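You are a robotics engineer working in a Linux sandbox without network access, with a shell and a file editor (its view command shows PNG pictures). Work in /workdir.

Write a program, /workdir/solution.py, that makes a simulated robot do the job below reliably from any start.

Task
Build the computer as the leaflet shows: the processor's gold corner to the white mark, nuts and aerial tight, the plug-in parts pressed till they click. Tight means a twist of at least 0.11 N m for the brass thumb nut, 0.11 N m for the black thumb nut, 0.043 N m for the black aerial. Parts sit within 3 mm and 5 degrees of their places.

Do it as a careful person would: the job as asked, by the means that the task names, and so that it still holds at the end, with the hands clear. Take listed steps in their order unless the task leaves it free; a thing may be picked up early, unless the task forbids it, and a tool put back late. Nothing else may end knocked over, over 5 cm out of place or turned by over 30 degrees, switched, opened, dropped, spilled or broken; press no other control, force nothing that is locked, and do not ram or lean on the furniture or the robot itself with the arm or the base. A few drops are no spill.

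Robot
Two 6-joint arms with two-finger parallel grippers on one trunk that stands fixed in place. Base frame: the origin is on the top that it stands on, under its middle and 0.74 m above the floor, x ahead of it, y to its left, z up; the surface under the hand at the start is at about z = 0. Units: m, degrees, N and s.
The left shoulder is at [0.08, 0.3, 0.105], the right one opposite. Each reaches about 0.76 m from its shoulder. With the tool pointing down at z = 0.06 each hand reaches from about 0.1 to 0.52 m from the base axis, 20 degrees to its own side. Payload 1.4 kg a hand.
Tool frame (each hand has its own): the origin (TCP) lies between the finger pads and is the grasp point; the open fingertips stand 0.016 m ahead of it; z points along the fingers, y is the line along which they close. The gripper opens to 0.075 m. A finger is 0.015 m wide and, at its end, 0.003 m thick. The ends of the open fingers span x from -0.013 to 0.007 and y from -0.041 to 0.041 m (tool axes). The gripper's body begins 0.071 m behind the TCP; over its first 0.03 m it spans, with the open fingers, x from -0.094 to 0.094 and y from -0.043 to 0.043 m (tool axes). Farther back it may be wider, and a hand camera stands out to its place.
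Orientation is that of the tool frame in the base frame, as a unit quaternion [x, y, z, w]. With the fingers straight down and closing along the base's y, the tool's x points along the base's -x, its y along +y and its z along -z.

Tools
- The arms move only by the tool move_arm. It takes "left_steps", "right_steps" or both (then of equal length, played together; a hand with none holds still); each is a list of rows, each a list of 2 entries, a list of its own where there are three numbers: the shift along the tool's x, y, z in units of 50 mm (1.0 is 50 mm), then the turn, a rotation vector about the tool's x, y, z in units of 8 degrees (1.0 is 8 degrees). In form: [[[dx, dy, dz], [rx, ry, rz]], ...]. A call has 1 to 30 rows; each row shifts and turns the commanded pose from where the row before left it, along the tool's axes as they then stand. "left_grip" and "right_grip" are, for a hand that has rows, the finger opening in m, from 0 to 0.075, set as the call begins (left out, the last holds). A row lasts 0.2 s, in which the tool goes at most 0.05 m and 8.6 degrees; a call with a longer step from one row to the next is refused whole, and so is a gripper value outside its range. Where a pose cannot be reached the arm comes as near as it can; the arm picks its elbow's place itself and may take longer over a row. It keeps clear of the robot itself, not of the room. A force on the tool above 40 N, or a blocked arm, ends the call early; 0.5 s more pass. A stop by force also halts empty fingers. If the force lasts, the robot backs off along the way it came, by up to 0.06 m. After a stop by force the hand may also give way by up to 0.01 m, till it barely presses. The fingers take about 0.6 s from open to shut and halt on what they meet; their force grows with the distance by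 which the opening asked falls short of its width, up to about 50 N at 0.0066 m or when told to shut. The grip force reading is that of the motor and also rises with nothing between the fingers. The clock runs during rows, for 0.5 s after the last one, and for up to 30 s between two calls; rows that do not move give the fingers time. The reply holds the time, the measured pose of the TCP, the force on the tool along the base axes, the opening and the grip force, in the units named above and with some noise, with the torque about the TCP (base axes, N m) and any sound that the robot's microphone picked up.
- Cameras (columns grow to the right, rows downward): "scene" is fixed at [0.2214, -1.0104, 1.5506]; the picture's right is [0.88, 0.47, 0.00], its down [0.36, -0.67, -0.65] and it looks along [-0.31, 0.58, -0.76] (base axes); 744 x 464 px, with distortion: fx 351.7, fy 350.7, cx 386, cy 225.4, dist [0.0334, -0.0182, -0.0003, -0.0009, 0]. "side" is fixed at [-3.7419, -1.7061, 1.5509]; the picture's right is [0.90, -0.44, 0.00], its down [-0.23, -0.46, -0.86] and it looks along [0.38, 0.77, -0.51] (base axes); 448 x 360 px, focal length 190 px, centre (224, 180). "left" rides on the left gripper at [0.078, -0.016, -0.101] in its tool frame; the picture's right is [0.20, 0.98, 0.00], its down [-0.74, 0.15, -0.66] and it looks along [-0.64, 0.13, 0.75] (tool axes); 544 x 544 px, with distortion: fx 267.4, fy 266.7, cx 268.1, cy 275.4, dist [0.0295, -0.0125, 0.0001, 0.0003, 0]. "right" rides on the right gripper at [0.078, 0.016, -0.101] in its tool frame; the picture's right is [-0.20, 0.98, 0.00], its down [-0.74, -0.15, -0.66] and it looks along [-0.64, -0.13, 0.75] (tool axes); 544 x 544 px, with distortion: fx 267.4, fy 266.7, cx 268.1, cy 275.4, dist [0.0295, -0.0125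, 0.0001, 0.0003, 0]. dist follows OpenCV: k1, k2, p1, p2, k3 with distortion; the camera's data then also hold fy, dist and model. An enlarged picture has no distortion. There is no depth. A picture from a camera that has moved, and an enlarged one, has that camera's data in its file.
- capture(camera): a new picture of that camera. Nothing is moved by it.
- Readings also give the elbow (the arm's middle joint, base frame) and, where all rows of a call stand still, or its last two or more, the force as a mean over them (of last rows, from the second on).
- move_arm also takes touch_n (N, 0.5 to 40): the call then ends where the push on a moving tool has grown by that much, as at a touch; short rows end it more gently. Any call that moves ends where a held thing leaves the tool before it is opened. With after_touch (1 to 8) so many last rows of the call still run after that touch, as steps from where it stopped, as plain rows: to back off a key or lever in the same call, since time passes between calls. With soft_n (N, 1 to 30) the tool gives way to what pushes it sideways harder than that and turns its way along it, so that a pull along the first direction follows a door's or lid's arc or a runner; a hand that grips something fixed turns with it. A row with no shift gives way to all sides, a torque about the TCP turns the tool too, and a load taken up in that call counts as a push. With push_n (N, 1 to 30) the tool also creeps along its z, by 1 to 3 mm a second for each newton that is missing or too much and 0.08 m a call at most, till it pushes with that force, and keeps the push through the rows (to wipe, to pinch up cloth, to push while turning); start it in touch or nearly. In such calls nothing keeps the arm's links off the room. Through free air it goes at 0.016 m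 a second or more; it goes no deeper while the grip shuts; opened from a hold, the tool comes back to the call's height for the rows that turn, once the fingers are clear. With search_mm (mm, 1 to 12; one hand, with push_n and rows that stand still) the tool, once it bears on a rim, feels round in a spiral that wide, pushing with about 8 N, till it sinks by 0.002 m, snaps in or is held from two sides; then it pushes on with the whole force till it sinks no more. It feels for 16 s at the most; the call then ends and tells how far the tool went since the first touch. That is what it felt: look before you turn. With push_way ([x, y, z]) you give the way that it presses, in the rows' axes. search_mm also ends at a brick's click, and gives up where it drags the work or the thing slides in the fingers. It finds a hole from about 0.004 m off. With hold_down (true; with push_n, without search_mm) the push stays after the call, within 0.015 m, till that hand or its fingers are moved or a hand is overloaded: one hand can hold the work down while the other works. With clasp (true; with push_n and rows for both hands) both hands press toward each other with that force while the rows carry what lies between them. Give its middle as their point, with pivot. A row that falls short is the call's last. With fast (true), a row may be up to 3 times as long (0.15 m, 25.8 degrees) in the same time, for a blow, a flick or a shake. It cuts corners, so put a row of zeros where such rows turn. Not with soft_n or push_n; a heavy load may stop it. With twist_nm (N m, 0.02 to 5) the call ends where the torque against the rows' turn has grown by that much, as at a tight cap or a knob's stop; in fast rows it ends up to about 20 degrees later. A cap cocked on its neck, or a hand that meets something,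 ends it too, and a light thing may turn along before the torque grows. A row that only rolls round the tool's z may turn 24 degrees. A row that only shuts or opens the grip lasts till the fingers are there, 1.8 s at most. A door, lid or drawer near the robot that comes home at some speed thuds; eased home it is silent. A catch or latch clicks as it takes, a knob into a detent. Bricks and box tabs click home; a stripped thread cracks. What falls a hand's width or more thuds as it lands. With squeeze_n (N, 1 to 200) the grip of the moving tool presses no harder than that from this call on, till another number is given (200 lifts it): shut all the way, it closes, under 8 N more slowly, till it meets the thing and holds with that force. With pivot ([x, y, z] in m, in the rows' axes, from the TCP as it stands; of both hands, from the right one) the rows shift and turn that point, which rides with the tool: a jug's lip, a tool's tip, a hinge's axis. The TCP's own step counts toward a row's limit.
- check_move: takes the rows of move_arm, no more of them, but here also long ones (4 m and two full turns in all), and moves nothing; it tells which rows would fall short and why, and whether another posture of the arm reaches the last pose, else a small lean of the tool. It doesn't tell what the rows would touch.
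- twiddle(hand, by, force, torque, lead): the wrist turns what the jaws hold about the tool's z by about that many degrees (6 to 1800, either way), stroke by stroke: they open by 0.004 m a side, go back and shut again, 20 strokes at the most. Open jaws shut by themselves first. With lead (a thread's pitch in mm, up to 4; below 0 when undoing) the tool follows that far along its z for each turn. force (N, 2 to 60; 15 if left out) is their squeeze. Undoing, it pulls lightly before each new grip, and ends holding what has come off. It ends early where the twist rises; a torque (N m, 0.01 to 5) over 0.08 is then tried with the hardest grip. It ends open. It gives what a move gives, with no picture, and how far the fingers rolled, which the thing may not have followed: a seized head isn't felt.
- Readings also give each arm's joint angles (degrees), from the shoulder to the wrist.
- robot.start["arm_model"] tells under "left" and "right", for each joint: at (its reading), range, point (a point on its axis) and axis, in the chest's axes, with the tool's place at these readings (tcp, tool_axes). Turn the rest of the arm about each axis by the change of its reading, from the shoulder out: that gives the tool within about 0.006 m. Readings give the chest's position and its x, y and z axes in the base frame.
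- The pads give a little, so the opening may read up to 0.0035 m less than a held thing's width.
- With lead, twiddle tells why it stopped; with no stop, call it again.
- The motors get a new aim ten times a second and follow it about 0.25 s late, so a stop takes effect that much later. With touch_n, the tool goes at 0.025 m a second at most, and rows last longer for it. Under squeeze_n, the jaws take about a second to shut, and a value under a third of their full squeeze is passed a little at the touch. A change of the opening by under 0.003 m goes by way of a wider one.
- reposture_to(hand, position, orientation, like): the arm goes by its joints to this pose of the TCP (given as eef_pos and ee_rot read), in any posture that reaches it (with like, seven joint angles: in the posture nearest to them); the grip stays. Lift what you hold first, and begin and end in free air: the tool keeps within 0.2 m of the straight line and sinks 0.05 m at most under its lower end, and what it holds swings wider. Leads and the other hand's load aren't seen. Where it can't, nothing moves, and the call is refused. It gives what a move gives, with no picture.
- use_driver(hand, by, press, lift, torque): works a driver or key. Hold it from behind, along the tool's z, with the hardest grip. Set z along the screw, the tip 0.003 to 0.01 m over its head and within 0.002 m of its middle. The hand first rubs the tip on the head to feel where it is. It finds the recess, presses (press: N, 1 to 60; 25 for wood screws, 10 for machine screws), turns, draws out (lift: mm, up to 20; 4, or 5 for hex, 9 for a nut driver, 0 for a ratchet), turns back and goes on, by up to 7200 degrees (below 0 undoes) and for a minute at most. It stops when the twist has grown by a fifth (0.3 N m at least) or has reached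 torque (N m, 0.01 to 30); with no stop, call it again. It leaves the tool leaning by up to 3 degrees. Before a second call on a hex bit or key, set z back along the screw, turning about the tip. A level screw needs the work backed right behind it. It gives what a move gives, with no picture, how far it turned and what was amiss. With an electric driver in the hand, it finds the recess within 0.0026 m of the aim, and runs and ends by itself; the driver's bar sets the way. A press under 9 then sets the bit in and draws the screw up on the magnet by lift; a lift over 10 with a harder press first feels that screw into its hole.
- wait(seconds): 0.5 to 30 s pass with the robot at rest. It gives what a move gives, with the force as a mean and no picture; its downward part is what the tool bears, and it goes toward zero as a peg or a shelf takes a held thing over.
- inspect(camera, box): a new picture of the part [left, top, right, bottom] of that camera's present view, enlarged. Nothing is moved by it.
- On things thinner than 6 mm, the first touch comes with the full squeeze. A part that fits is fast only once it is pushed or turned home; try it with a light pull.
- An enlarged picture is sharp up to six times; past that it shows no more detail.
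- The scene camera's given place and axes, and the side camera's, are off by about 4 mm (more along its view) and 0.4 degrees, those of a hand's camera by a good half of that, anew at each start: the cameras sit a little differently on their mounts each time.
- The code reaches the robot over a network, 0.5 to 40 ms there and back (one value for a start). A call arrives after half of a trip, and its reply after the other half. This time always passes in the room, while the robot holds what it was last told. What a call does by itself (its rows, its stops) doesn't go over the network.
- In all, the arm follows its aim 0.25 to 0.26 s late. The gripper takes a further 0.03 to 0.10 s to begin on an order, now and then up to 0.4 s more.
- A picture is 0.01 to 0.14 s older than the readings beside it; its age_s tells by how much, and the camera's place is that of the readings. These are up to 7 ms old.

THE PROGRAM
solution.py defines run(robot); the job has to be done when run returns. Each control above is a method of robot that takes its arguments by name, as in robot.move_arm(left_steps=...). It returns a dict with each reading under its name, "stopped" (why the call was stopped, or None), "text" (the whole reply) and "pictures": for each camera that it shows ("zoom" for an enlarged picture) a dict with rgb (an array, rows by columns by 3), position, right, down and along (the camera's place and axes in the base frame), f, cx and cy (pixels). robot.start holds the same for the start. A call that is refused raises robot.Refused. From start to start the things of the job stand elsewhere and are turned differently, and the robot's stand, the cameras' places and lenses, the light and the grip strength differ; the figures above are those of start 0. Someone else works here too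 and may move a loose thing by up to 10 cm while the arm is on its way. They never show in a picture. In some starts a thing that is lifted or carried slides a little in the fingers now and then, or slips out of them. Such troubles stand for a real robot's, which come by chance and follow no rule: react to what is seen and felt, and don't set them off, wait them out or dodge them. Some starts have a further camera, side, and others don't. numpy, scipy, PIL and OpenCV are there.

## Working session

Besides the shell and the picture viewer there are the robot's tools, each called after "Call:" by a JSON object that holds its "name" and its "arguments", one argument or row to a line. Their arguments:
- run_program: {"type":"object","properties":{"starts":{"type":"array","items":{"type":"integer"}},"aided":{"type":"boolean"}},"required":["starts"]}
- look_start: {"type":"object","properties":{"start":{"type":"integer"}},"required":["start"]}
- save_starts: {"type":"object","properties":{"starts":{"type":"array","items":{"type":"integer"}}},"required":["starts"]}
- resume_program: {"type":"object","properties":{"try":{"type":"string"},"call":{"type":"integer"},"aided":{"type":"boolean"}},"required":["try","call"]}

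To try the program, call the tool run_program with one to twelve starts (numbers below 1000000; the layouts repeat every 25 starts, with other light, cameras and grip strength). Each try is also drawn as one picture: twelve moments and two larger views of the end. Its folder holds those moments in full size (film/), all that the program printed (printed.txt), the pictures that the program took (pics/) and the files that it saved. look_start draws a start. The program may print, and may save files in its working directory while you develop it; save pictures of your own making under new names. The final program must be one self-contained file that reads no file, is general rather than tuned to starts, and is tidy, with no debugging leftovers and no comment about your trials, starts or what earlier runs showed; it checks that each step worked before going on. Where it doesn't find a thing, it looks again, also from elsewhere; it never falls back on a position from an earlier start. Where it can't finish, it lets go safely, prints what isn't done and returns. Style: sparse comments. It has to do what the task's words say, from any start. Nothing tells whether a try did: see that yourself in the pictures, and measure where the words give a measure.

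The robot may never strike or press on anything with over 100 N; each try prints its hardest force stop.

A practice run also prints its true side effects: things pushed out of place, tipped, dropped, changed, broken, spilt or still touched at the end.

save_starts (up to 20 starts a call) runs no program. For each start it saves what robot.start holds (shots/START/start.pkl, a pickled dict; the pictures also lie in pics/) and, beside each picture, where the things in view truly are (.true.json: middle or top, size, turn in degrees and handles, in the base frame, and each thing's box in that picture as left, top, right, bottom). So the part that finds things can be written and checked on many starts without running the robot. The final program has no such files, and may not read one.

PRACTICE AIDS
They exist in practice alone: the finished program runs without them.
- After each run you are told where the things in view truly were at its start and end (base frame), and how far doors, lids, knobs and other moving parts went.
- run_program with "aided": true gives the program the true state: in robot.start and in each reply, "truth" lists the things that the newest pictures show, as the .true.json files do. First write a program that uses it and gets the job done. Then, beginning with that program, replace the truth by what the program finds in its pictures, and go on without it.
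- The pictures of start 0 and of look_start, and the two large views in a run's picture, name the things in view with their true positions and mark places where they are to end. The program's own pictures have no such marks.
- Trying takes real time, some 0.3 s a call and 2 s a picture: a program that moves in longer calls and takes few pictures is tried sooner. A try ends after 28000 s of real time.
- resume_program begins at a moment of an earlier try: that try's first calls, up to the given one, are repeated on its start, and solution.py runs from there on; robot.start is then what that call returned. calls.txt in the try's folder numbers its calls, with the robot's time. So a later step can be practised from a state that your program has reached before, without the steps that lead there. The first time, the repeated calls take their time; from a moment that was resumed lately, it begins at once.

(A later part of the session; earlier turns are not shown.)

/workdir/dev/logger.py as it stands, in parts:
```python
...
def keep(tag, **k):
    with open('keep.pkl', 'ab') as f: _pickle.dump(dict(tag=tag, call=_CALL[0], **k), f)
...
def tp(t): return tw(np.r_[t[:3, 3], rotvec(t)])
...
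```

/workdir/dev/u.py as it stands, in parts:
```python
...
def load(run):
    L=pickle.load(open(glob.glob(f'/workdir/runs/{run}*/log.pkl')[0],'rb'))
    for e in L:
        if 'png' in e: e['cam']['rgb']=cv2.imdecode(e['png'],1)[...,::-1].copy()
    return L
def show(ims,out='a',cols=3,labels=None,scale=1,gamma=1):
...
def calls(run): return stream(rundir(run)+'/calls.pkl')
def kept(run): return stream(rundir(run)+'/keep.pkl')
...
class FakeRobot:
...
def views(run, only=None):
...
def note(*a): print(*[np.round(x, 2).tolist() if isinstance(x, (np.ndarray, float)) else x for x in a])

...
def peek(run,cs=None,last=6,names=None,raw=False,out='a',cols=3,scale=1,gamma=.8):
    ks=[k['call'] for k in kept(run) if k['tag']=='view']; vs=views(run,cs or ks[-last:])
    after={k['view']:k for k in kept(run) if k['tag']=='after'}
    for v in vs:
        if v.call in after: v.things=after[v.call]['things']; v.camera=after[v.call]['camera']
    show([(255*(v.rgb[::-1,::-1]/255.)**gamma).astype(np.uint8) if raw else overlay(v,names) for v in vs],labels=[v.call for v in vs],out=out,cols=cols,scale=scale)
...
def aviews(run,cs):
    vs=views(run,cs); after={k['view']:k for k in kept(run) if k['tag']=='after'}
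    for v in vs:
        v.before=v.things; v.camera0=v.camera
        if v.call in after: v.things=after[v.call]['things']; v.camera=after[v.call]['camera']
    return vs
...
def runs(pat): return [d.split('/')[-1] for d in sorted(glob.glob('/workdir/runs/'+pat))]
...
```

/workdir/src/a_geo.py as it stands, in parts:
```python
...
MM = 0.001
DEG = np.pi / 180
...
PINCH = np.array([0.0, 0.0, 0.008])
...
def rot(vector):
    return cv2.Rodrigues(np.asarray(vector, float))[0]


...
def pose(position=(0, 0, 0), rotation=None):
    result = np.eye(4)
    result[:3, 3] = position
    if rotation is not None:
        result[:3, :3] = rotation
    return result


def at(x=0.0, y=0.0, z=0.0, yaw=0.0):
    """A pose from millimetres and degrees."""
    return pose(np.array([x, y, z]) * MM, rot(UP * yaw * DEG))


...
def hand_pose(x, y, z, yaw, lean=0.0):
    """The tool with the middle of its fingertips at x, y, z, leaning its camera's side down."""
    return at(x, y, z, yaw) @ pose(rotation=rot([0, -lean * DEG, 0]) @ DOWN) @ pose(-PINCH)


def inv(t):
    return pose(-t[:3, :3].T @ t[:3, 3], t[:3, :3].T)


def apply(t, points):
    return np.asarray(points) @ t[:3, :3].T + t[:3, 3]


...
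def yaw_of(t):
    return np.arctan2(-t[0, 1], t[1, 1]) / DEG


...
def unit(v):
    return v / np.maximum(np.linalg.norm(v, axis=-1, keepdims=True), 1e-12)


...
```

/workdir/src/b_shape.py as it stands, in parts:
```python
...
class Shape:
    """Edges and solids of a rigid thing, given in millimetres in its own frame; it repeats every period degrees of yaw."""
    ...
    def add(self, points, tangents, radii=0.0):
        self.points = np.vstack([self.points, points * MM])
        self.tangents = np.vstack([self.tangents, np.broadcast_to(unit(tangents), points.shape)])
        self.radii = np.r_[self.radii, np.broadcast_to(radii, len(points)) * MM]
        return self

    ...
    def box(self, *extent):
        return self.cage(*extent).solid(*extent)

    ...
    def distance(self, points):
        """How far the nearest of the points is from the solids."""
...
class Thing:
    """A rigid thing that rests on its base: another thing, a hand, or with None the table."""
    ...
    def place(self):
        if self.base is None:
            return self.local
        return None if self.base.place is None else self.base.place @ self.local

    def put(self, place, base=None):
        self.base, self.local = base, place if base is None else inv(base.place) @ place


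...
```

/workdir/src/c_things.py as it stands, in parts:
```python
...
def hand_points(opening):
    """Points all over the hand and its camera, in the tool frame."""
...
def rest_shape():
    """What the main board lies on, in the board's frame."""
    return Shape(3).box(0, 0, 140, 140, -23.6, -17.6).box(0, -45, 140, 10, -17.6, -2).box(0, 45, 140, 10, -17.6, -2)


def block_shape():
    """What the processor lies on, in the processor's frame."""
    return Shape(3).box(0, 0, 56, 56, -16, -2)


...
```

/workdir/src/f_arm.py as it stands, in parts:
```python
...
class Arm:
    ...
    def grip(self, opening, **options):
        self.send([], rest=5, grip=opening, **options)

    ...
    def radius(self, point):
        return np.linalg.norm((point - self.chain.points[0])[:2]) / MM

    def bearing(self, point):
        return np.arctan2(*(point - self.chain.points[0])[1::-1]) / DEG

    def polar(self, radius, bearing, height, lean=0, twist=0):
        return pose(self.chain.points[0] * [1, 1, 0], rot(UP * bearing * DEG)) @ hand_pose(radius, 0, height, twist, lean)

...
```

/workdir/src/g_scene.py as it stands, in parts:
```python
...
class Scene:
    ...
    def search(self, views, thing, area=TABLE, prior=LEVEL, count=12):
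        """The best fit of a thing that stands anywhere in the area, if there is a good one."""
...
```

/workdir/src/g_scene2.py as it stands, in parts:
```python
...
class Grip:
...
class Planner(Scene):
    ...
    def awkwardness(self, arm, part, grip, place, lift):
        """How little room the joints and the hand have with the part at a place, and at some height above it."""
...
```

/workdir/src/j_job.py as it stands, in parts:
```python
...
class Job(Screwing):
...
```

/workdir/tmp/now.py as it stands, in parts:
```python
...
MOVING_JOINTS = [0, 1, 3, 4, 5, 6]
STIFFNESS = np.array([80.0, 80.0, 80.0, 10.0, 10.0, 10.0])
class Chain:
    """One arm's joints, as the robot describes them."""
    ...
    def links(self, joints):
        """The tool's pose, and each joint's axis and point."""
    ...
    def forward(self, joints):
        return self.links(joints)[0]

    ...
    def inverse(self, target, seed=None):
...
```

```bash
cd /workdir; ./py <<'E'
C=calls('026_start6')
for k in (430,432,434,436,438,439):
    o=C[k][3]; R=Rotation.from_quat(o['right_ee_rot']).as_matrix(); F=np.array(o['right_contact_force'])-C[430][3]['right_contact_force']; T=np.array(o['right_ft_torque'])-C[430][3]['right_ft_torque']
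    print(k,np.array(o['right_eef_pos'])*1000,F,T,'line through',(R.T@np.cross(F,T)/(F@F+1e-9)*1000).round(),'dir',(R.T@unit(F)).round(2))
peek('026_start6',[427,500],cols=2)
E
ls runs/026_start6/film | head -20; grep -B3 -A12 "choose brass nut 4.29" runs/022_start11/log.txt | cut -c1-120
```

```text
430 [ 157.8 -327.7   40.4] [0. 0. 0.] [0. 0. 0.] line through [0. 0. 0.] dir [0. 0. 0.]
432 [ 159.  -328.9   30.4] [-0.5 -0.7  6.2] [-0.67 -0.55 -0.18] line through [-102.   30.  -93.] dir [ 0.64 -0.15 -0.75]
434 [ 158.8 -328.9   30.2] [ 3.2 -3.6  9.9] [-1.3  -0.77 -0.01] line through [-129.    8.  -44.] dir [ 0.32  0.08 -0.94]
436 [ 157.1 -327.7   30. ] [ 3.4 -2.5 14. ] [-1.8  -0.93  0.13] line through [-121.   -2.  -68.] dir [ 0.49  0.1  -0.87]
438 [ 158.  -328.4   30.5] [ 0.5 -0.4 17.2] [-1.97 -1.37 -0.29] line through [-102.   18.  -94.] dir [ 0.68 -0.01 -0.74]
439 [ 157.3 -328.2   31.1] [ 1.9 -1.  19.4] [-2.12 -1.36 -0.1 ] line through [-99.  12. -82.] dir [ 0.64  0.04 -0.77]
00_0s.png
01_23s.png
02_52s.png
03_73s.png
04_126s.png
05_168s.png
06_211s.png
07_263s.png
08_346s.png
09_405s.png
10_506s.png
11_610s.png
```

```bash
cd /workdir; ./py <<'E'
C=calls('026_start6'); s=C[0][3]; ch=Chain(s['arm_model']['right'],np.array(s['chest position']))
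rd=lambda o:pose(o['right_eef_pos'],Rotation.from_quat(o['right_ee_rot']).as_matrix())
T=rd(C[430][3])
for k in range(431,440):
    for a,b in C[k][2]['right_steps']: T=T@pose(np.array(a)*.05,rot(np.array(b)*8*DEG))
    o=C[k][3]; q0=np.array(o['right_joint angles'])[MOVING_JOINTS]*DEG; q=ch.inverse(rd(o),q0)
    print(k,(q/DEG).round(1),((ch.inverse(T,q0)-q)*STIFFNESS).round(2))
print(ch.links(q)[2]*1000)
v=aviews('026_start6',[500])[0]
print([(n,tp(p)[:3].round()) for n,p,h in v.things if p is not None and 'nut' in n or n=='memory stick' and p is not None])
peek('026_start6',[427,500],cols=2)
E
```

```text
431 [-43.3  19.1 130.5  73.1  77.6  14.9] [ 0.01  0.32  0.61 -0.1   0.02  0.01]
432 [-43.2  19.1 130.5  73.1  77.7  15. ] [-0.22  1.1   1.22 -0.26  0.03 -0.01]
433 [-43.2  19.1 130.5  73.1  77.7  15. ] [-0.29  1.46  1.71 -0.37  0.03 -0.02]
434 [-43.2  19.1 130.6  73.1  77.7  15. ] [-0.36  1.81  2.12 -0.46  0.04 -0.02]
435 [-43.2  19.1 130.6  73.1  77.7  15. ] [-0.44  2.2   2.57 -0.56  0.04 -0.03]
436 [-43.3  19.1 131.   73.   77.7  14.9] [-0.35  2.63  2.41 -0.65  0.05 -0.02]
437 [-43.4  19.  131.   72.9  77.7  14.9] [-0.28  3.46  2.38 -0.73  0.05 -0.03]
438 [-43.2  19.3 130.6  73.2  77.7  14.8] [-0.43  3.73  2.88 -0.87  0.05 -0.02]
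439 [-43.4  19.6 130.5  73.5  77.7  14.7] [-0.21  3.81  3.18 -1.01  0.06 -0.  ]
[[  60.    -299.9     64.   ]
 [  74.51  -313.665  104.9  ]
 [ 139.037 -374.642  353.563]
 [ 265.256 -494.183  170.909]
 [ 248.862 -478.705   90.094]
 [ 215.992 -437.222   92.498]]
[('brass nut', array([ 148., -322.,    2.])), ('brass nut', array([ 249., -225.,   -0.])), ('black nut', array([ 252., -361.,   -1.])), ('black nut', array([ 246., -267.,   -0.])), ('memory stick', array([ 410., -247.,    8.]))]
```

View /workdir/tmp/a.png

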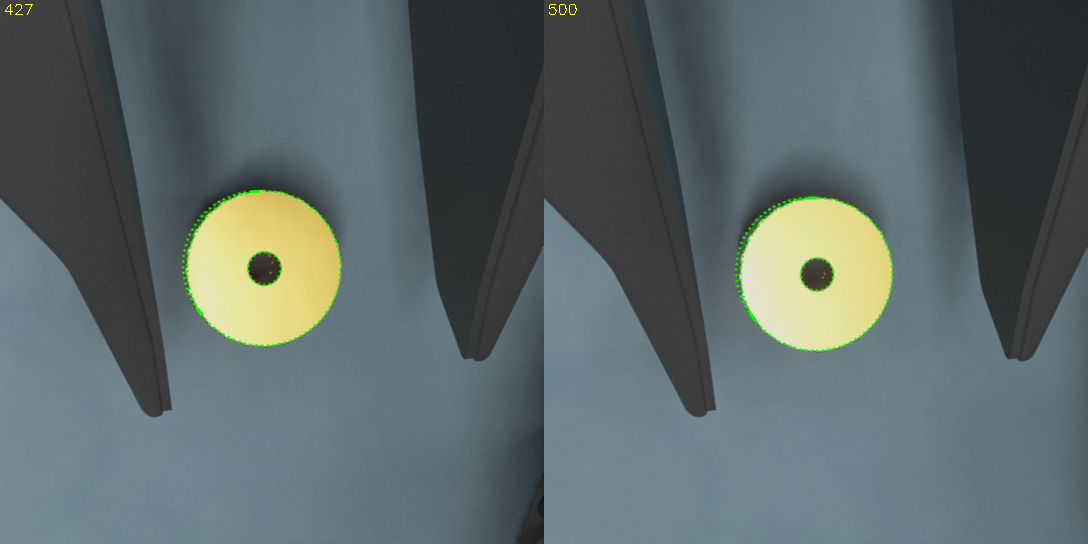

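```bash
cd /workdir; cat >> dev/u.py <<'E'
def jobat(run,call):
    """the job's state at the last view before a call"""
    k=[k for k in kept(run) if k['tag']=='after' and k['call']<=call][-1]; job=Job(FakeRobot())
    job.things+=[Thing('support',(rest_shape() if p[2,3]>.02 else block_shape())) for n,p,h in k['things'][len(job.things):]]
    for t,(n,p,h) in zip(job.things,k['things']): t.put(p)
    return job
E
./py <<'E'
job=jobat('026_start0',640); arm=job.right; part=job.brass[1]; print(tp(part.place))
part.put(at(*part.place[:2,3]/MM,0,arm.bearing(part.place[:3,3])))
for lean in (-42,-36,-30,-15,0,15,30,42):
    row=[]
    for yaw in range(-120,121,15):
        g=Grip(hand_pose(0,0,14,yaw,lean),21,31); c=job.awkwardness(arm,part,g,part.place,26); row.append('   .' if c>999 else f'{c:4.0f}')
    print(f'{lean:4d}',''.join(row))
print('    ',''.join(f'{y:4d}' for y in range(-120,121,15)))
C=calls('026_start0'); s=C[0][3]; ch=Chain(s['arm_model']['right'],np.array(s['chest position']))
rd=lambda o:pose(o['right_eef_pos'],Rotation.from_quat(o['right_ee_rot']).as_matrix())
T0=rd([c for c in C[:639] if 'right_eef_pos' in c[3]][-1][3]); seen=set()
import re
for c in C[639:1340]:
    if c[1]!='check_move': continue
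    T=T0
    for a,b in c[2]['right_steps']: T=T@pose(np.array(a)*.05,rot(np.array(b)*8*DEG))
    L=inv(part.place)@T; key=(round(yaw_of(L)/15)*15,round(np.arcsin(L[2,0])/DEG/-3)*3,round(arm.radius(apply(T,PINCH))/3)*3)
    if key in seen: continue
    seen.add(key)
    if len(seen)<40: print(key,len(c[2]['right_steps']),re.findall(r'row (\d+): the arm would meet',c[3]['text'])[:9], end='; ')
print(len(seen)); print(C[700][3]['text'][:600])
E
```

```text
[ 112.19 -366.77   -0.97   -0.07    0.03   -0.  ]
 -42   11  10   9   7   6   5   4   3   3   3   4  35  30  64  42  27  10
 -36   11  10   8   7   6   5   4   3   3   3   4   5   5   6   7   9  10
 -30   10  10   8   7   6   5   5   4   4   4   5   5   6   6   7   8  10
 -15   10   9   8   7   7   7   7   7   7   7   7   7   7   6   8   8  10
   0    9   8   8   8   7   9  10  10  10  10  10   9   7   8   8   8   9
  15    .   8   8   8  10  10  10  12  12  12  10  10  10   8   8   8   .
  30    .   .   .   9  10  12  13  13  13  13  13  12  10   9   .   .   .
  42    .   .   .   .   .   .   .   .   .   .   .   .   .   .   .   .   .
     -120-105 -90 -75 -60 -45 -30 -15   0  15  30  45  60  75  90 105 120
(90, 9, 75) 21 ['20']; (90, 9, 81) 21 ['20']; (90, 9, 87) 21 ['20']; (-105, 9, 78) 23 ['22']; (-105, 9, 84) 22 ['21']; (-105, 9, 90) 22 ['21']; (-90, 6, 78) 23 ['22']; (-90, 6, 84) 22 ['21']; (-90, 6, 90) 22 ['21']; (75, 9, 75) 21 ['20']; (75, 9, 81) 21 ['20']; (75, 9, 87) 21 ['20']; (105, 9, 75) 21 ['20']; (105, 9, 81) 21 ['20']; (105, 9, 87) 21 ['20']; (-75, 6, 78) 23 ['22']; (-75, 6, 84) 22 ['21']; (-75, 6, 90) 22 ['21']; (-120, 9, 78) 23 ['22']; (-120, 9, 84) 22 ['21']; (-120, 9, 90) 22 ['21']; (60, 9, 75) 21 ['20']; (60, 9, 81) 21 ['20']; (60, 9, 87) 21 ['20']; (45, 6, 75) 21 ['20']; (45, 6, 81) 21 ['20']; (45, 6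, 87) 21 ['20']; (-60, 6, 78) 22 ['21']; (-60, 6, 84) 22 ['21']; (-60, 6, 87) 22 ['21']; (-45, 6, 78) 22 ['21']; (-45, 6, 84) 22 ['21']; (-45, 6, 87) 22 ['21']; (30, 6, 75) 21 ['20']; (30, 6, 84) 21 ['20']; (30, 6, 87) 21 ['20']; (120, 9, 75) 21 ['19']; (120, 9, 81) 21 ['20']; (120, 9, 87) 21 ['20']; 377
right hand would fall short: row 20 (row 20: the arm would meet the robot's body; short by 0.045 m and 1.0 degrees; another posture of the arm reaches the last pose)
```

```bash
cd /workdir; cat dev/x_self.py; head -c 2500 runs/021_start0/log.txt
```

```text
def x_self(job):
    arm = job.right; R = job.right.robot._r
    rng = np.random.default_rng(int(abs(R.start['pictures']['scene']['position'][0]) * 1e4))
    for n in range(330):
        bearing, z, lean, twist = rng.uniform(-65, 80), rng.choice([14, rng.uniform(10, 80), rng.uniform(10, 220)]), rng.uniform(-50, 40), rng.uniform(-115, 115)
        rs = [r for r in range(260, 49, -3) if arm.chain.inverse(arm.polar(r, bearing, z, lean, twist)) is not None and arm.chain.margin(arm.chain.inverse(arm.polar(r, bearing, z, lean, twist))) > 0.5]
        if len(rs) < 5: continue
        out = []
        for part in (rs[::-4][::-1], None):
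            if part is None:
                import re
                m = re.search(r'row (\d+):', out[0][1])
                if not m: break
                first = out[0][0][int(m.group(1)) - 1]; part = [first + 30] + list(range(first + 12, first - 1, -2))
            poses = [arm.chain.forward(arm.command)] + [arm.polar(r, bearing, z, lean, twist) for r in part]
            steps = [twist_between(a, b) for a, b in zip(poses, poses[1:])]
            rows = [[(step[:3] / 0.05).round(6).tolist(), (step[3:] / DEG / 8).round(6).tolist()] for step in steps]
            out.append((part, R.check_move(right_steps=rows)['text']))
        keep('self', bearing=bearing, z=z, lean=lean, twist=twist, out=out)
    raise SystemError
[0] Traceback (most recent call last):
  File "solution.py", line 1648, in run
    try: _run(p)
         ~~~~^^^
  File "solution.py", line 1574, in run
    steps = job.steps()
  File "solution.py", line 1636, in _steps2
    if n.startswith('x_'): globals()[n](job)
                           ~~~~~~~~~~~~^^^^^
  File "solution.py", line 1672, in x_self
    raise SystemError
SystemError

[0] ===== end 0
```

```bash
cd /workdir; ./py <<'E'
im=cv2.imread('/workdir/runs/026_start0/film/00_0s.png'); print(im.shape); import os
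print(sorted(os.listdir('/workdir/runs/026_start0/film')))
a=cv2.imread('/workdir/start0/pics/000_scene.png')[...,::-1]
ks=[k['call'] for k in kept('026_start0') if k['tag']=='view' and 1340<k['call']<1500]; print(ks)
vs=views('026_start0',ks[:1])
show([cv2.resize(a[170:330,330:490],(544,544),interpolation=cv2.INTER_CUBIC),vs[0].rgb[::-1,::-1]],gamma=.7)
E
```

```text
(400, 640, 3)
['00_0s.png', '01_41s.png', '02_82s.png', '03_132s.png', '04_200s.png', '05_278s.png', '06_395s.png', '07_547s.png', '08_746s.png', '09_879s.png', '10_1034s.png', '11_1185s.png']
[1344]
```

View /workdir/tmp/a.png

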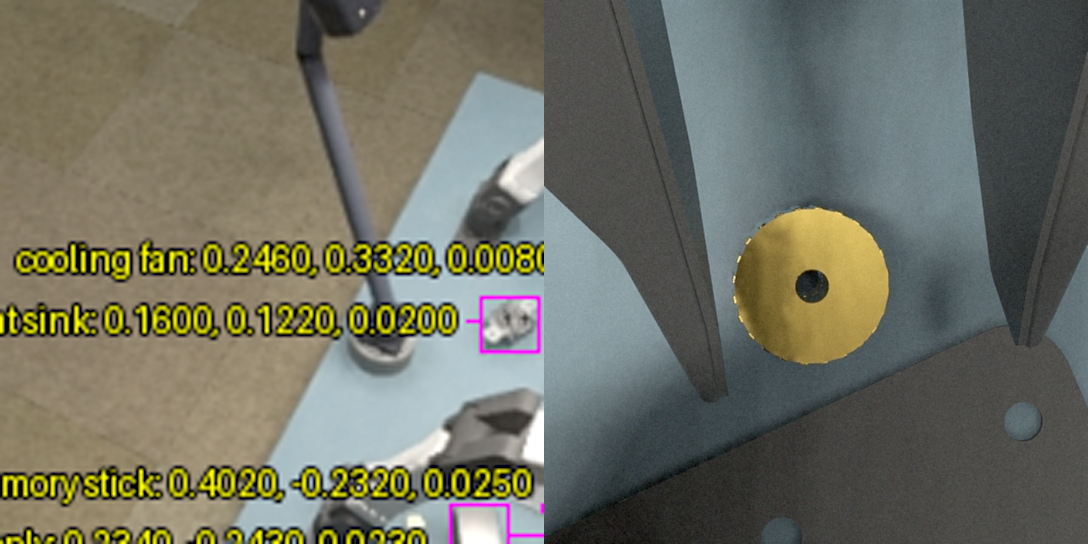

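```bash
cd /workdir; ./py <<'E'
import re
from scipy.optimize import least_squares
job=Job(FakeRobot()); arm=job.right; S=[]
for r in runs('021_*'):
    for k in kept(r):
        if k['tag']!='self' or len(k['out'])<2: continue
        m=re.search(r'row (\d+): the arm would meet ([^;]*)',k['out'][1][1])
        if m: S.append((k['bearing'],k['z'],k['lean'],k['twist'],k['out'][1][0][int(m[1])-1]+1,m[2]))
from collections import Counter
print(Counter(s[5] for s in S))
S=[s for s in S if 'body' in s[5]]
pickle.dump(S,open('/workdir/tmp/self.pkl','wb'))
P=hand_points(0.075)
for s in sorted(S,key=lambda s:s[0]):
    if s[1]<45 and s[2]<-25 and abs(s[3])<60:
        T=arm.polar(s[4],*s[:4]); p=apply(T,P)/MM-[60,-300,0]
        sh=Shape(20).box(0,0,72,200,0,20)
        print(np.round(s[:5]),'plate',round(sh.distance(p*MM)/MM,1),'rad',np.hypot(p[:,0],p[:,1])[p[:,2]<70].min().round(1),np.hypot(p[:,0],p[:,1])[p[:,2]>70].min().round(1))
E
```

```text
Counter({"the robot's body": 736})
[-57.  25. -43.  50.  85.] plate 6.6 rad 50.8 64.0
[-56.  14. -50.   4.  81.] plate -9.5 rad 77.4 95.8
[-54.  16. -47. -52. 125.] plate -4.3 rad 88.4 108.9
[-53.  30. -34.  49.  95.] plate 15.7 rad 60.7 57.0
[-50.  14. -26. -41. 119.] plate -2.0 rad 88.8 66.9
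[-49.  14. -30. -13.  97.] plate -9.9 rad 85.9 60.5
[-49.  14. -35.  18.  93.] plate -2.4 rad 78.5 66.2
[-48.  14. -47.  31.  75.] plate -6.7 rad 53.8 72.8
[-48.  32. -29.  58.  97.] plate 15.5 rad 59.1 54.2
[-47.  29. -34. -11. 101.] plate -0.6 rad 90.6 75.6
[-40.  14. -32.  47. 103.] plate 27.8 rad 69.5 60.8
[-40.  36. -40.  47.  87.] plate 21.5 rad 54.1 59.4
[-39.  14. -29.  36. 107.] plate 35.0 rad 79.9 59.2
[-39.  14. -35.  36.  95.] plate 26.1 rad 68.2 61.5
[-37.  26. -48. -51. 107.] plate 6.3 rad 71.5 94.2
[-34.  14. -38. -44. 101.] plate 5.7 rad 69.2 70.7
[-33.  14. -34. -24.  87.] plate -2.8 rad 69.6 56.1
[-27.  43. -50.   2.  75.] plate 18.1 rad 73.6 90.9
[-26.  14. -46. -35.  85.] plate -0.4 rad 59.7 78.2
[-17.  35. -47.  34.  75.] plate 20.6 rad 51.8 72.2
[-17.  14. -29.  12. 103.] plate 49.6 rad 92.1 64.3
[-17.  14. -37. -58.  93.] plate 11.5 rad 54.9 59.3
[-13.  14. -34.  22.  95.] plate 40.4 rad 78.1 63.7
[-10.  22. -35.  37.  93.] plate 28.2 rad 66.0 58.7
[-10.  13. -44.  45.  83.] plate 14.0 rad 51.6 66.5
[ -5.  21. -42.   5.  75.] plate 28.0 rad 71.8 70.7
[ -2.  14. -35.  29.  93.] plate 29.8 rad 71.4 61.6
[ -1.  20. -35.   3.  87.] plate 39.8 rad 83.6 64.3
[  2.  14. -47.  21.  71.] plate 9.3 rad 57.2 75.3
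[  3.  14. -45.  45.  83.] plate 10.0 rad 51.6 68.5
[  4.  39. -43. -57.  79.] plate 13.8 rad 41.6 55.1
[  5.  14. -34.  13.  95.] plate 36.7 rad 84.2 67.3
[  6.  14. -47.   2.  65.] plate 12.8 rad 65.1 74.6
[  6.  14. -42.  46.  87.] plate 12.4 rad 55.1 65.4
[  9.  14. -35.  41.  99.] plate 24.3 rad 69.0 62.7
[  9.  27. -41.  22.  79.] plate 13.6 rad 63.2 66.9
[ 13.  14. -36.  26.  91.] plate 19.5 rad 71.5 63.2
[ 22.  30. -26. -51.  71.] plate 6.7 rad 37.9 25.4
[ 23.  14. -50.  14.  65.] plate -7.1 rad 56.9 79.0
[ 24.  26. -31. -31.  63.] plate 7.3 rad 44.1 23.4
[ 26.  14. -47. -24.  55.] plate 1.2 rad 43.0 59.2
[ 27.  33. -31.  -7.  81.] plate 16.4 rad 75.6 49.3
[ 32.  14. -26. -21.  81.] plate 15.7 rad 66.6 32.7
[ 38.  13. -31. -22.  75.] plate 2.7 rad 60.2 38.6
[ 39.  14. -42.  21.  93.] plate -4.3 rad 77.0 83.8
[ 41.  14. -37.  27. 101.] plate -0.8 rad 80.2 74.5
[ 42.  17. -41.  41. 111.] plate 5.2 rad 80.7 89.3
[ 42.  14. -48.   9.  83.] plate -9.4 rad 75.6 94.2
[ 44.  14. -27.  56. 127.] plate 8.4 rad 89.5 80.7
[ 45.  36. -32.  38. 117.] plate 9.2 rad 88.0 75.9
[ 52.  14. -49. -29.  65.] plate -9.6 rad 47.2 71.3
[ 55.  14. -44. -24.  75.] plate -9.5 rad 58.9 70.2
[ 57.  14. -45.   8.  95.] plate -9.4 rad 87.4 97.8
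[ 60.  14. -28.  55. 137.] plate -2.7 rad 99.5 91.9
[ 61.  14. -38.  41. 127.] plate -7.1 rad 95.9 96.6
[ 62.  14. -32.  15. 109.] plate -5.3 rad 95.6 76.1
[ 62.  14. -41.  -4.  91.] plate -7.1 rad 86.1 83.8
[ 64.  38. -43.   6. 119.] plate 19.8 rad 111.3 115.9
[ 66.  14. -50.  42. 151.] plate 15.6 rad 118.7 145.8
[ 66.  14. -31.   3. 103.] plate -1.7 rad 98.4 72.2
[ 71.  39. -45. -38.  91.] plate 16.2 rad 63.8 78.7
[ 73.  14. -35.  33. 255.] plate 122.8 rad 226.2 221.5
[ 75.  10. -27.  -2. 101.] plate -0.6 rad 97.5 60.6
[ 80.  14. -36. -16.  87.] plate -6.5 rad 74.6 65.3
[ 80.  20. -32.  -3.  99.] plate -2.2 rad 94.4 69.8
```

```bash
cd /workdir; for r in 020_start0 020_start3 020_start33 020_start7 017_start0 017_start3 022_start0 022_start34 022_start11; do echo "$r: $(sed -n '/===== brass nut A/,/===== proc/p' runs/$r/log.txt | grep -E "choose|RETRY|meet|fetch" | cut -c1-110 | awk '/meet/{n++; next} {print} END{if(n) print n" x meet"}')"; done; ./py <<'E'
import re
job=jobat('026_start0',640); arm=job.right; part=job.brass[1]
part.put(at(*part.place[:2,3]/MM,0,0))
C=calls('026_start0'); s=C[0][3]
rd=lambda o:pose(o['right_eef_pos'],Rotation.from_quat(o['right_ee_rot']).as_matrix())
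T0=rd([c for c in C[:639] if 'right_eef_pos' in c[3]][-1][3]); seen=set()
for c in C[639:1340]:
    if c[1]!='check_move' or 'meet' in c[3]['text']: continue
    T=T0
    for a,b in c[2]['right_steps']: T=T@pose(np.array(a)*.05,rot(np.array(b)*8*DEG))
    if arm.radius(apply(T,PINCH))<120: print('ok',(apply(T,PINCH)/MM).round(),round(yaw_of(T)),round(np.arcsin(T[2,0])/DEG))
for k in (1343,1345,1347,1351,1359):
    T=rd(C[k][3]); print(k,(apply(T,PINCH)/MM).round(),round(yaw_of(T)),round(np.arcsin(T[2,0])/DEG),C[k][3]['right_opening'])
E
```

```text
020_start0: [174] RETRY there is no way to grip the brass nut
[187] choose brass nut 2.6 (0 0 14.5 10.47 -2.8 149.68) [3.6] (38 -39 152 71 81 -112)
[189] >> move_arm 183.2 None right hand out of reach, approached as far as the arm can: row 30 (row 30: the ar
[190] RETRY the right arm was stopped
[194] choose brass nut 0.81 (0 0 14.5 -4.19 -7.25 -59.9) [16.2] (18 -38 152 66 96 78)
[198] >> move_arm 198.6 None right hand out of reach, approached as far as the arm can: row 6 (row 6: the arm 
[199] RETRY the right arm was stopped
020_start3: 
020_start33: 
020_start7: 
017_start0: 
017_start3: 
022_start0: [160] RETRY there is no way to grip the brass nut
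[208] RETRY there is no way to grip the brass nut
[256] RETRY there is no way to grip the brass nut
022_start34: [116] choose brass nut 0.7 (0 0 14.5 -1.83 -13.92 -14.93) [18.7] (-21 11 116 42 89 -6)
[211] choose brass nut 4.11 (0 0 14.5 9.42 35.16 -29) [10.4] (-28 13 133 73 89 2)
[211] fetch (228.53 -441.41 0 0 0 -90) 3.7
[235] choose brass nut 0.46 (0 0 14.5 3.14 -7.58 44.93) [30.0] (-39 -6 130 50 92 7)
022_start11: [141] choose brass nut 0.65 (0 0 14.5 3.67 -13.68 29.85) [30.0] (-26 -28 148 54 78 -54)
[260] RETRY there is no way to grip the brass nut
[308] RETRY there is no way to grip the brass nut
[356] RETRY there is no way to grip the brass nut
ok [ 116. -367.   12.] -16 43
ok [ 116. -367.   12.] -16 43
1343 [ 115. -368.   53.] -16 44 0.0328
1345 [ 115. -368.   53.] -16 44 0.0328
1347 [ 115. -368.   53.] -16 44 0.0328
1351 [ 115. -368.   53.] -16 44 0.0328
1359 [ 115. -368.   53.] -16 44 0.0328
```

```bash
cd /workdir; ./py <<'E'
from scipy.optimize import least_squares
S=[s for s in pickle.load(open('/workdir/tmp/self.pkl','rb')) if s[4]<170 and s[1]<110 and s[2]<5 and abs(s[0]+s[3])<100]
job=Job(FakeRobot()); arm=job.right; ch=arm.chain
T=np.array([arm.polar(s[4],*s[:4]) for s in S]); Q=np.array([ch.inverse(t) for t in T]); T[:,:3,3]=T[:,:3,3]/MM-[60,-300,0]
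print(len(S))
def parts(p,T=T,Q=Q):
    r0,z0,r1,h1,bx,by,bz,cx,cy,cz,cr,fy,fr,fy2,fr2,fx2,r2=p
    t=np.linspace(0,1,12)[:,None]
    P=np.vstack([np.array([0,s*fy,12])*(1-t)+np.array([fx2,s*fy2,-60])*t for s in(-1,1)]+[[[cx,cy*k+16,cz] for k in(-1,-.5,0,.5,1)]])
    R=np.r_[np.tile((fr*(1-t)+fr2*t)[:,0],2),[cr]*5]
    W=np.einsum('nij,pj->npi',T[:,:3,:3],P)+T[:,None,:3,3]
    rad=np.hypot(W[...,0],W[...,1])
    d0=np.hypot(rad,np.maximum(W[...,2]-z0,0))-r0
    c,s=np.cos(Q[:,:1]),np.sin(Q[:,:1]); u,v=W[...,0]*c+W[...,1]*s-20,-W[...,0]*s+W[...,1]*c; w=W[...,2]-105
    d1=np.sqrt(u**2+w**2+np.maximum(abs(v)-h1,0)**2)-r1
    a=np.maximum(u*np.sin(Q[:,1:2])+w*np.cos(Q[:,1:2]),0); d3=np.sqrt(np.maximum(u*u+w*w+v*v-a*a,0))-r2
    o=np.stack([W[...,0]-bx,abs(W[...,1])-by,W[...,2]-bz],-1); d2=np.linalg.norm(o.clip(0),axis=-1)+o.max(-1).clip(None,0)
    return np.stack([d0,d1,d2,d3],1)-R
f=lambda p:parts(p).min((1,2))
best=None; rng=np.random.default_rng(0); p0=np.array([45,40,42,15,10,90,55,80,10,-105,20,40,5,45,15,-5,30.])
for k in range(12):
    r=least_squares(lambda p:np.r_[f(p),(p-p0)/15],p0+rng.normal(size=17)*5*(k>0),loss='soft_l1',f_scale=1.5)
    if best is None or r.cost<best.cost: best=r
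p=best.x; print(dict(zip('r0,z0,r1,h1,bx,by,bz,cx,cy,cz,cr,fy,fr,fy2,fr2,fx2,r2'.split(','),p.round(1).tolist()))); e=f(p); print(np.percentile(e,[2,10,25,50,75,90,98]))
D=parts(p); from collections import Counter
for key,n in sorted(Counter((int(d.min(1).argmin()),'cam' if d.min(0).argmin()>23 else 'tip' if d.min(0).argmin()%12<3 else 'fin') for d in D).items()): print(key,n)
E
```

```text
355
{'r0': 25.1, 'z0': 40.0, 'r1': 42.3, 'h1': -5.9, 'bx': 31.8, 'by': 90.8, 'bz': 59.8, 'cx': 88.7, 'cy': 0.0, 'cz': -155.8, 'cr': 35.9, 'fy': 31.3, 'fr': 12.4, 'fy2': 51.2, 'fr2': 20.6, 'fx2': -4.9, 'r2': 30.6}
[-8.071 -3.334 -1.519 -0.05   1.887  4.85   8.767]
(1, 'fin') 106
(1, 'tip') 6
(2, 'fin') 37
(2, 'tip') 65
(3, 'cam') 141
```

```bash
cd /workdir; cat > dev/x_self.py <<'E'


def x_self(job):
    import re
    arm = job.right; R = job.right.robot._r
    def margin(x, y, twist, lean, aside, z):
        p = np.array([x, y, 0]) * MM; out = np.r_[unit((p - arm.chain.points[0])[:2]), 0]
        T = hand_pose(x, y, z, arm.bearing(p) + twist, lean) @ at(y=aside); ds = [120, 70, 45, *range(30, -21, -2)]
        poses = [arm.chain.forward(arm.command)] + [at(*out * d) @ T for d in ds]
        rows = [[(s[:3] / 0.05).round(6).tolist(), (s[3:] / DEG / 8).round(6).tolist()] for s in map(twist_between, poses, poses[1:])]
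        m = re.search(r'row (\d+):', R.check_move(right_steps=rows)['text'])
        return -ds[int(m[1]) - 1] - 1 if m else 21
    for opening in (30, 75):
        arm.grip(opening)
        note(opening, [margin(114, -368, t, -36, a, 13) for t in range(-30, 76, 15) for a in (-20, 0)])
    for x, y in ((114, -368), (111, -225), (124, -245), (134, -356), (131, -325), (148, -326)):
        for lean in (-24, -30, -36):
            for aside in (-20, 0, 20):
                keep('m', x=x, y=y, lean=lean, aside=aside, m=[[margin(x, y, t, lean, aside, z) for z in (13, 45)] for t in range(-60, 61, 15)])
    raise SystemError
E
python dev/build.py --x dev/x_self.py x_self
```

```text
(no output)
```

Call:
{"name": "run_program", "arguments": {
  "starts": [0],
  "aided": true
}}

```text
start 0: the program ran to its end; ended at 31 s after 1006 calls; force stops 0; side effects: none; picture: runs/027_start0/film.png
truly, at the start (base frame, m): main board middle [0.425, 0.275, 0.05], turned -89.0 degrees; processor middle [0.291, 0.465, 0.018], turned -21.0 degrees; heat sink middle [0.16, 0.122, 0.02], turned -23.0 degrees; power supply middle [0.234, -0.243, 0.023], turned 27.0 degrees; black thumb nut middle [0.193, -0.345, 0.008], turned -112.0 degrees; memory stick middle [0.404, -0.196, 0.025], turned -93.0 degrees; disk drive middle [0.464, -0.304, 0.058], turned -93.0 degrees; brass thumb nut middle [0.114, -0.368, 0.008], turned -119.0 degrees; black thumb nut middle [0.268, -0.382, 0.008], turned -112.0 degrees; memory stick middle [0.402, -0.232, 0.025], turned -93.0 degrees; disk drive middle [0.422, -0.301, 0.058], turned -93.0 degrees; cooling fan middle [0.246, 0.332, 0.008], turned -88.0 degrees; network card middle [0.374, -0.298, 0.039], turned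 -93.0 degrees; orange boot stick middle [0.336, -0.27, 0.034], turned -93.0 degrees; black aerial middle [0.333, -0.32, 0.058], turned -93.0 degrees; parts stand middle [0.4, -0.262, 0.013], turned -93.0 degrees
truly, at the end (base frame, m): main board middle [0.425, 0.275, 0.05], turned -89.0 degrees; processor middle [0.291, 0.465, 0.018], turned -21.0 degrees; heat sink middle [0.16, 0.122, 0.02], turned -23.0 degrees; power supply middle [0.234, -0.243, 0.023], turned 27.0 degrees; black thumb nut middle [0.193, -0.345, 0.008], turned -112.0 degrees; memory stick middle [0.404, -0.196, 0.025], turned -93.0 degrees; disk drive middle [0.464, -0.304, 0.058], turned -93.0 degrees; brass thumb nut middle [0.114, -0.368, 0.008], turned -119.0 degrees; black thumb nut middle [0.268, -0.382, 0.008], turned -112.0 degrees; memory stick middle [0.402, -0.232, 0.025], turned -93.0 degrees; disk drive middle [0.422, -0.301, 0.058], turned -93.0 degrees; cooling fan middle [0.246, 0.332, 0.008], turned -88.0 degrees; network card middle [0.374, -0.298, 0.039], turned -93.0 degrees; orange boot stick middle [0.336, -0.27, 0.034], turned -93.0 degrees; black aerial middle [0.333, -0.32, 0.058], turned -93.0 degrees; parts stand middle [0.4, -0.262, 0.013], turned -93.0 degrees
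ution.py", line 2029, in _steps2
    if n.startswith('x_'): globals()[n](job)
                           ~~~~~~~~~~~~^^^^^
  File "solution.py", line 2058, in x_self
    raise SystemError
SystemError
```

```bash
cd /workdir; head -3 runs/027_start0/log.txt | cut -c1-200; ./py <<'E'
K=[k for k in kept('027_start0') if k['tag']=='m']
for i in range(0,len(K),3):
    print(K[i]['x'],K[i]['y'],K[i]['lean'],' | '.join(' '.join(f'{min(m):3d}' if min(m)>-30 else '  .' for m in k['m']) for k in K[i:i+3]), ' best low',max(m[0] for k in K[i:i+3] for m in k['m']))
E
```

```text
[1] 30 [-23, -7, -11, -3, -1, 3, 3, -3, 3, -3, 5, -9, 7, -11, 15, -7]
[2] 75 [-29, -23, -13, -13, 1, -1, 3, -3, 3, -3, 5, -9, 7, -11, 15, -7]
[2] Traceback (most recent call last):
114 -368 -24   .   .   . -29 -25 -19 -17  -7   5 |   .   .   . -25 -21 -29 -29 -27 -15 | -27 -23 -13 -13  -9 -29   .   .   .  best low 9
114 -368 -30   .   .   . -29 -15  -7  -7  -1   5 |   .   .   . -25 -17 -15 -15 -17 -15 | -27 -19 -13 -13 -11 -15 -23   .   .  best low 7
114 -368 -36   .   .   .   . -15   1   3   5   5 |   .   .   . -27 -17  -7  -3  -9 -11 | -27 -17 -13 -13 -11  -7 -11 -19 -29  best low 7
111 -225 -24  -9   1  -5 -17 -21 -17 -19 -25 -29 |  -1  11   1  -9 -17 -29   .   .   . |  -5   7  15   1 -13   .   .   .   .  best low 21
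111 -225 -30  -5   1  -5 -11 -15 -17 -19 -21 -29 |   3  11   1  -9 -17 -29   .   .   . |  -7   7  13   1 -15   .   .   .   .  best low 21
111 -225 -36  -3   1  -5 -11 -15 -19 -19 -21 -27 |   7  11   1  -9 -19 -29   .   .   . |  -7   9  15   1 -15   .   .   .   .  best low 21
124 -245 -24 -15   5  -9 -23 -29 -23 -19 -15 -21 |  -7  11   9  -7 -23   .   .   .   . |   3  15  17   3 -11   .   .   .   .  best low 21
124 -245 -30  -9   9  -5 -11 -13 -11  -9 -13 -21 |  -3  17   9  -1 -11 -19 -27   .   . |   9  21  17   1 -13 -29   .   .   .  best low 21
124 -245 -36  -7  11   3  -1  -3  -1  -1 -11 -21 |   3  17   9  -1 -11 -19 -25 -27   . |  15  21  17   1 -13 -29   .   .   .  best low 21
134 -356 -24   .   . -27 -15 -19 -15 -11  -1  11 | -27 -19 -11  -5 -15 -23 -23 -21  -9 |  -5   1   7  17  -1 -23   .   .   .  best low 17
134 -356 -30   .   . -27 -15  -5  -3  -1   5  13 | -25 -15 -11  -5  -3  -9  -9 -13  -9 |  -7   1  11  17  11  -9 -17 -25 -27  best low 19
134 -356 -36   .   . -27 -15   1   9   9  11  15 | -25 -13 -11  -5   3   3   1  -3  -5 |  -7   3  13  17  17   5  -5 -13 -23  best low 21
131 -325 -24   .   . -23   .   .   .   . -19  -5 | -21 -15  -3 -15   .   .   .   . -27 |  -7   5  15  13 -19   .   .   .   .  best low 15
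131 -325 -30   . -29 -23 -21 -25 -19 -19 -13  -3 | -21 -13  -1  -7 -21 -27 -29   . -27 |  -1   7  13  19  -7 -27   .   .   .  best low 19
131 -325 -36   . -29 -23 -13 -11  -7  -9  -7  -3 | -23 -11  -1   1  -9 -13 -15 -21 -23 |  -1   9  15  19   3 -13 -23   .   .  best low 21
148 -326 -24 -23 -13  -3 -15 -21 -15 -11  -1  11 |  -1   5  15   1 -17 -23 -23 -21 -11 |  11  21  21  21  -1 -25   .   .   .  best low 21
148 -326 -30 -23  -9  -3  -5  -7  -3  -3   3  13 |  -3   7  19   9  -3  -9  -9 -13  -9 |  15  21  21  21   9  -9 -19 -27 -29  best low 21
148 -326 -36 -21  -7  -3   5   5   9   9   9  13 |  -3   9  19  17   7   3   1  -5  -5 |  17  21  21  21  19   3  -7 -13 -23  best low 21
```

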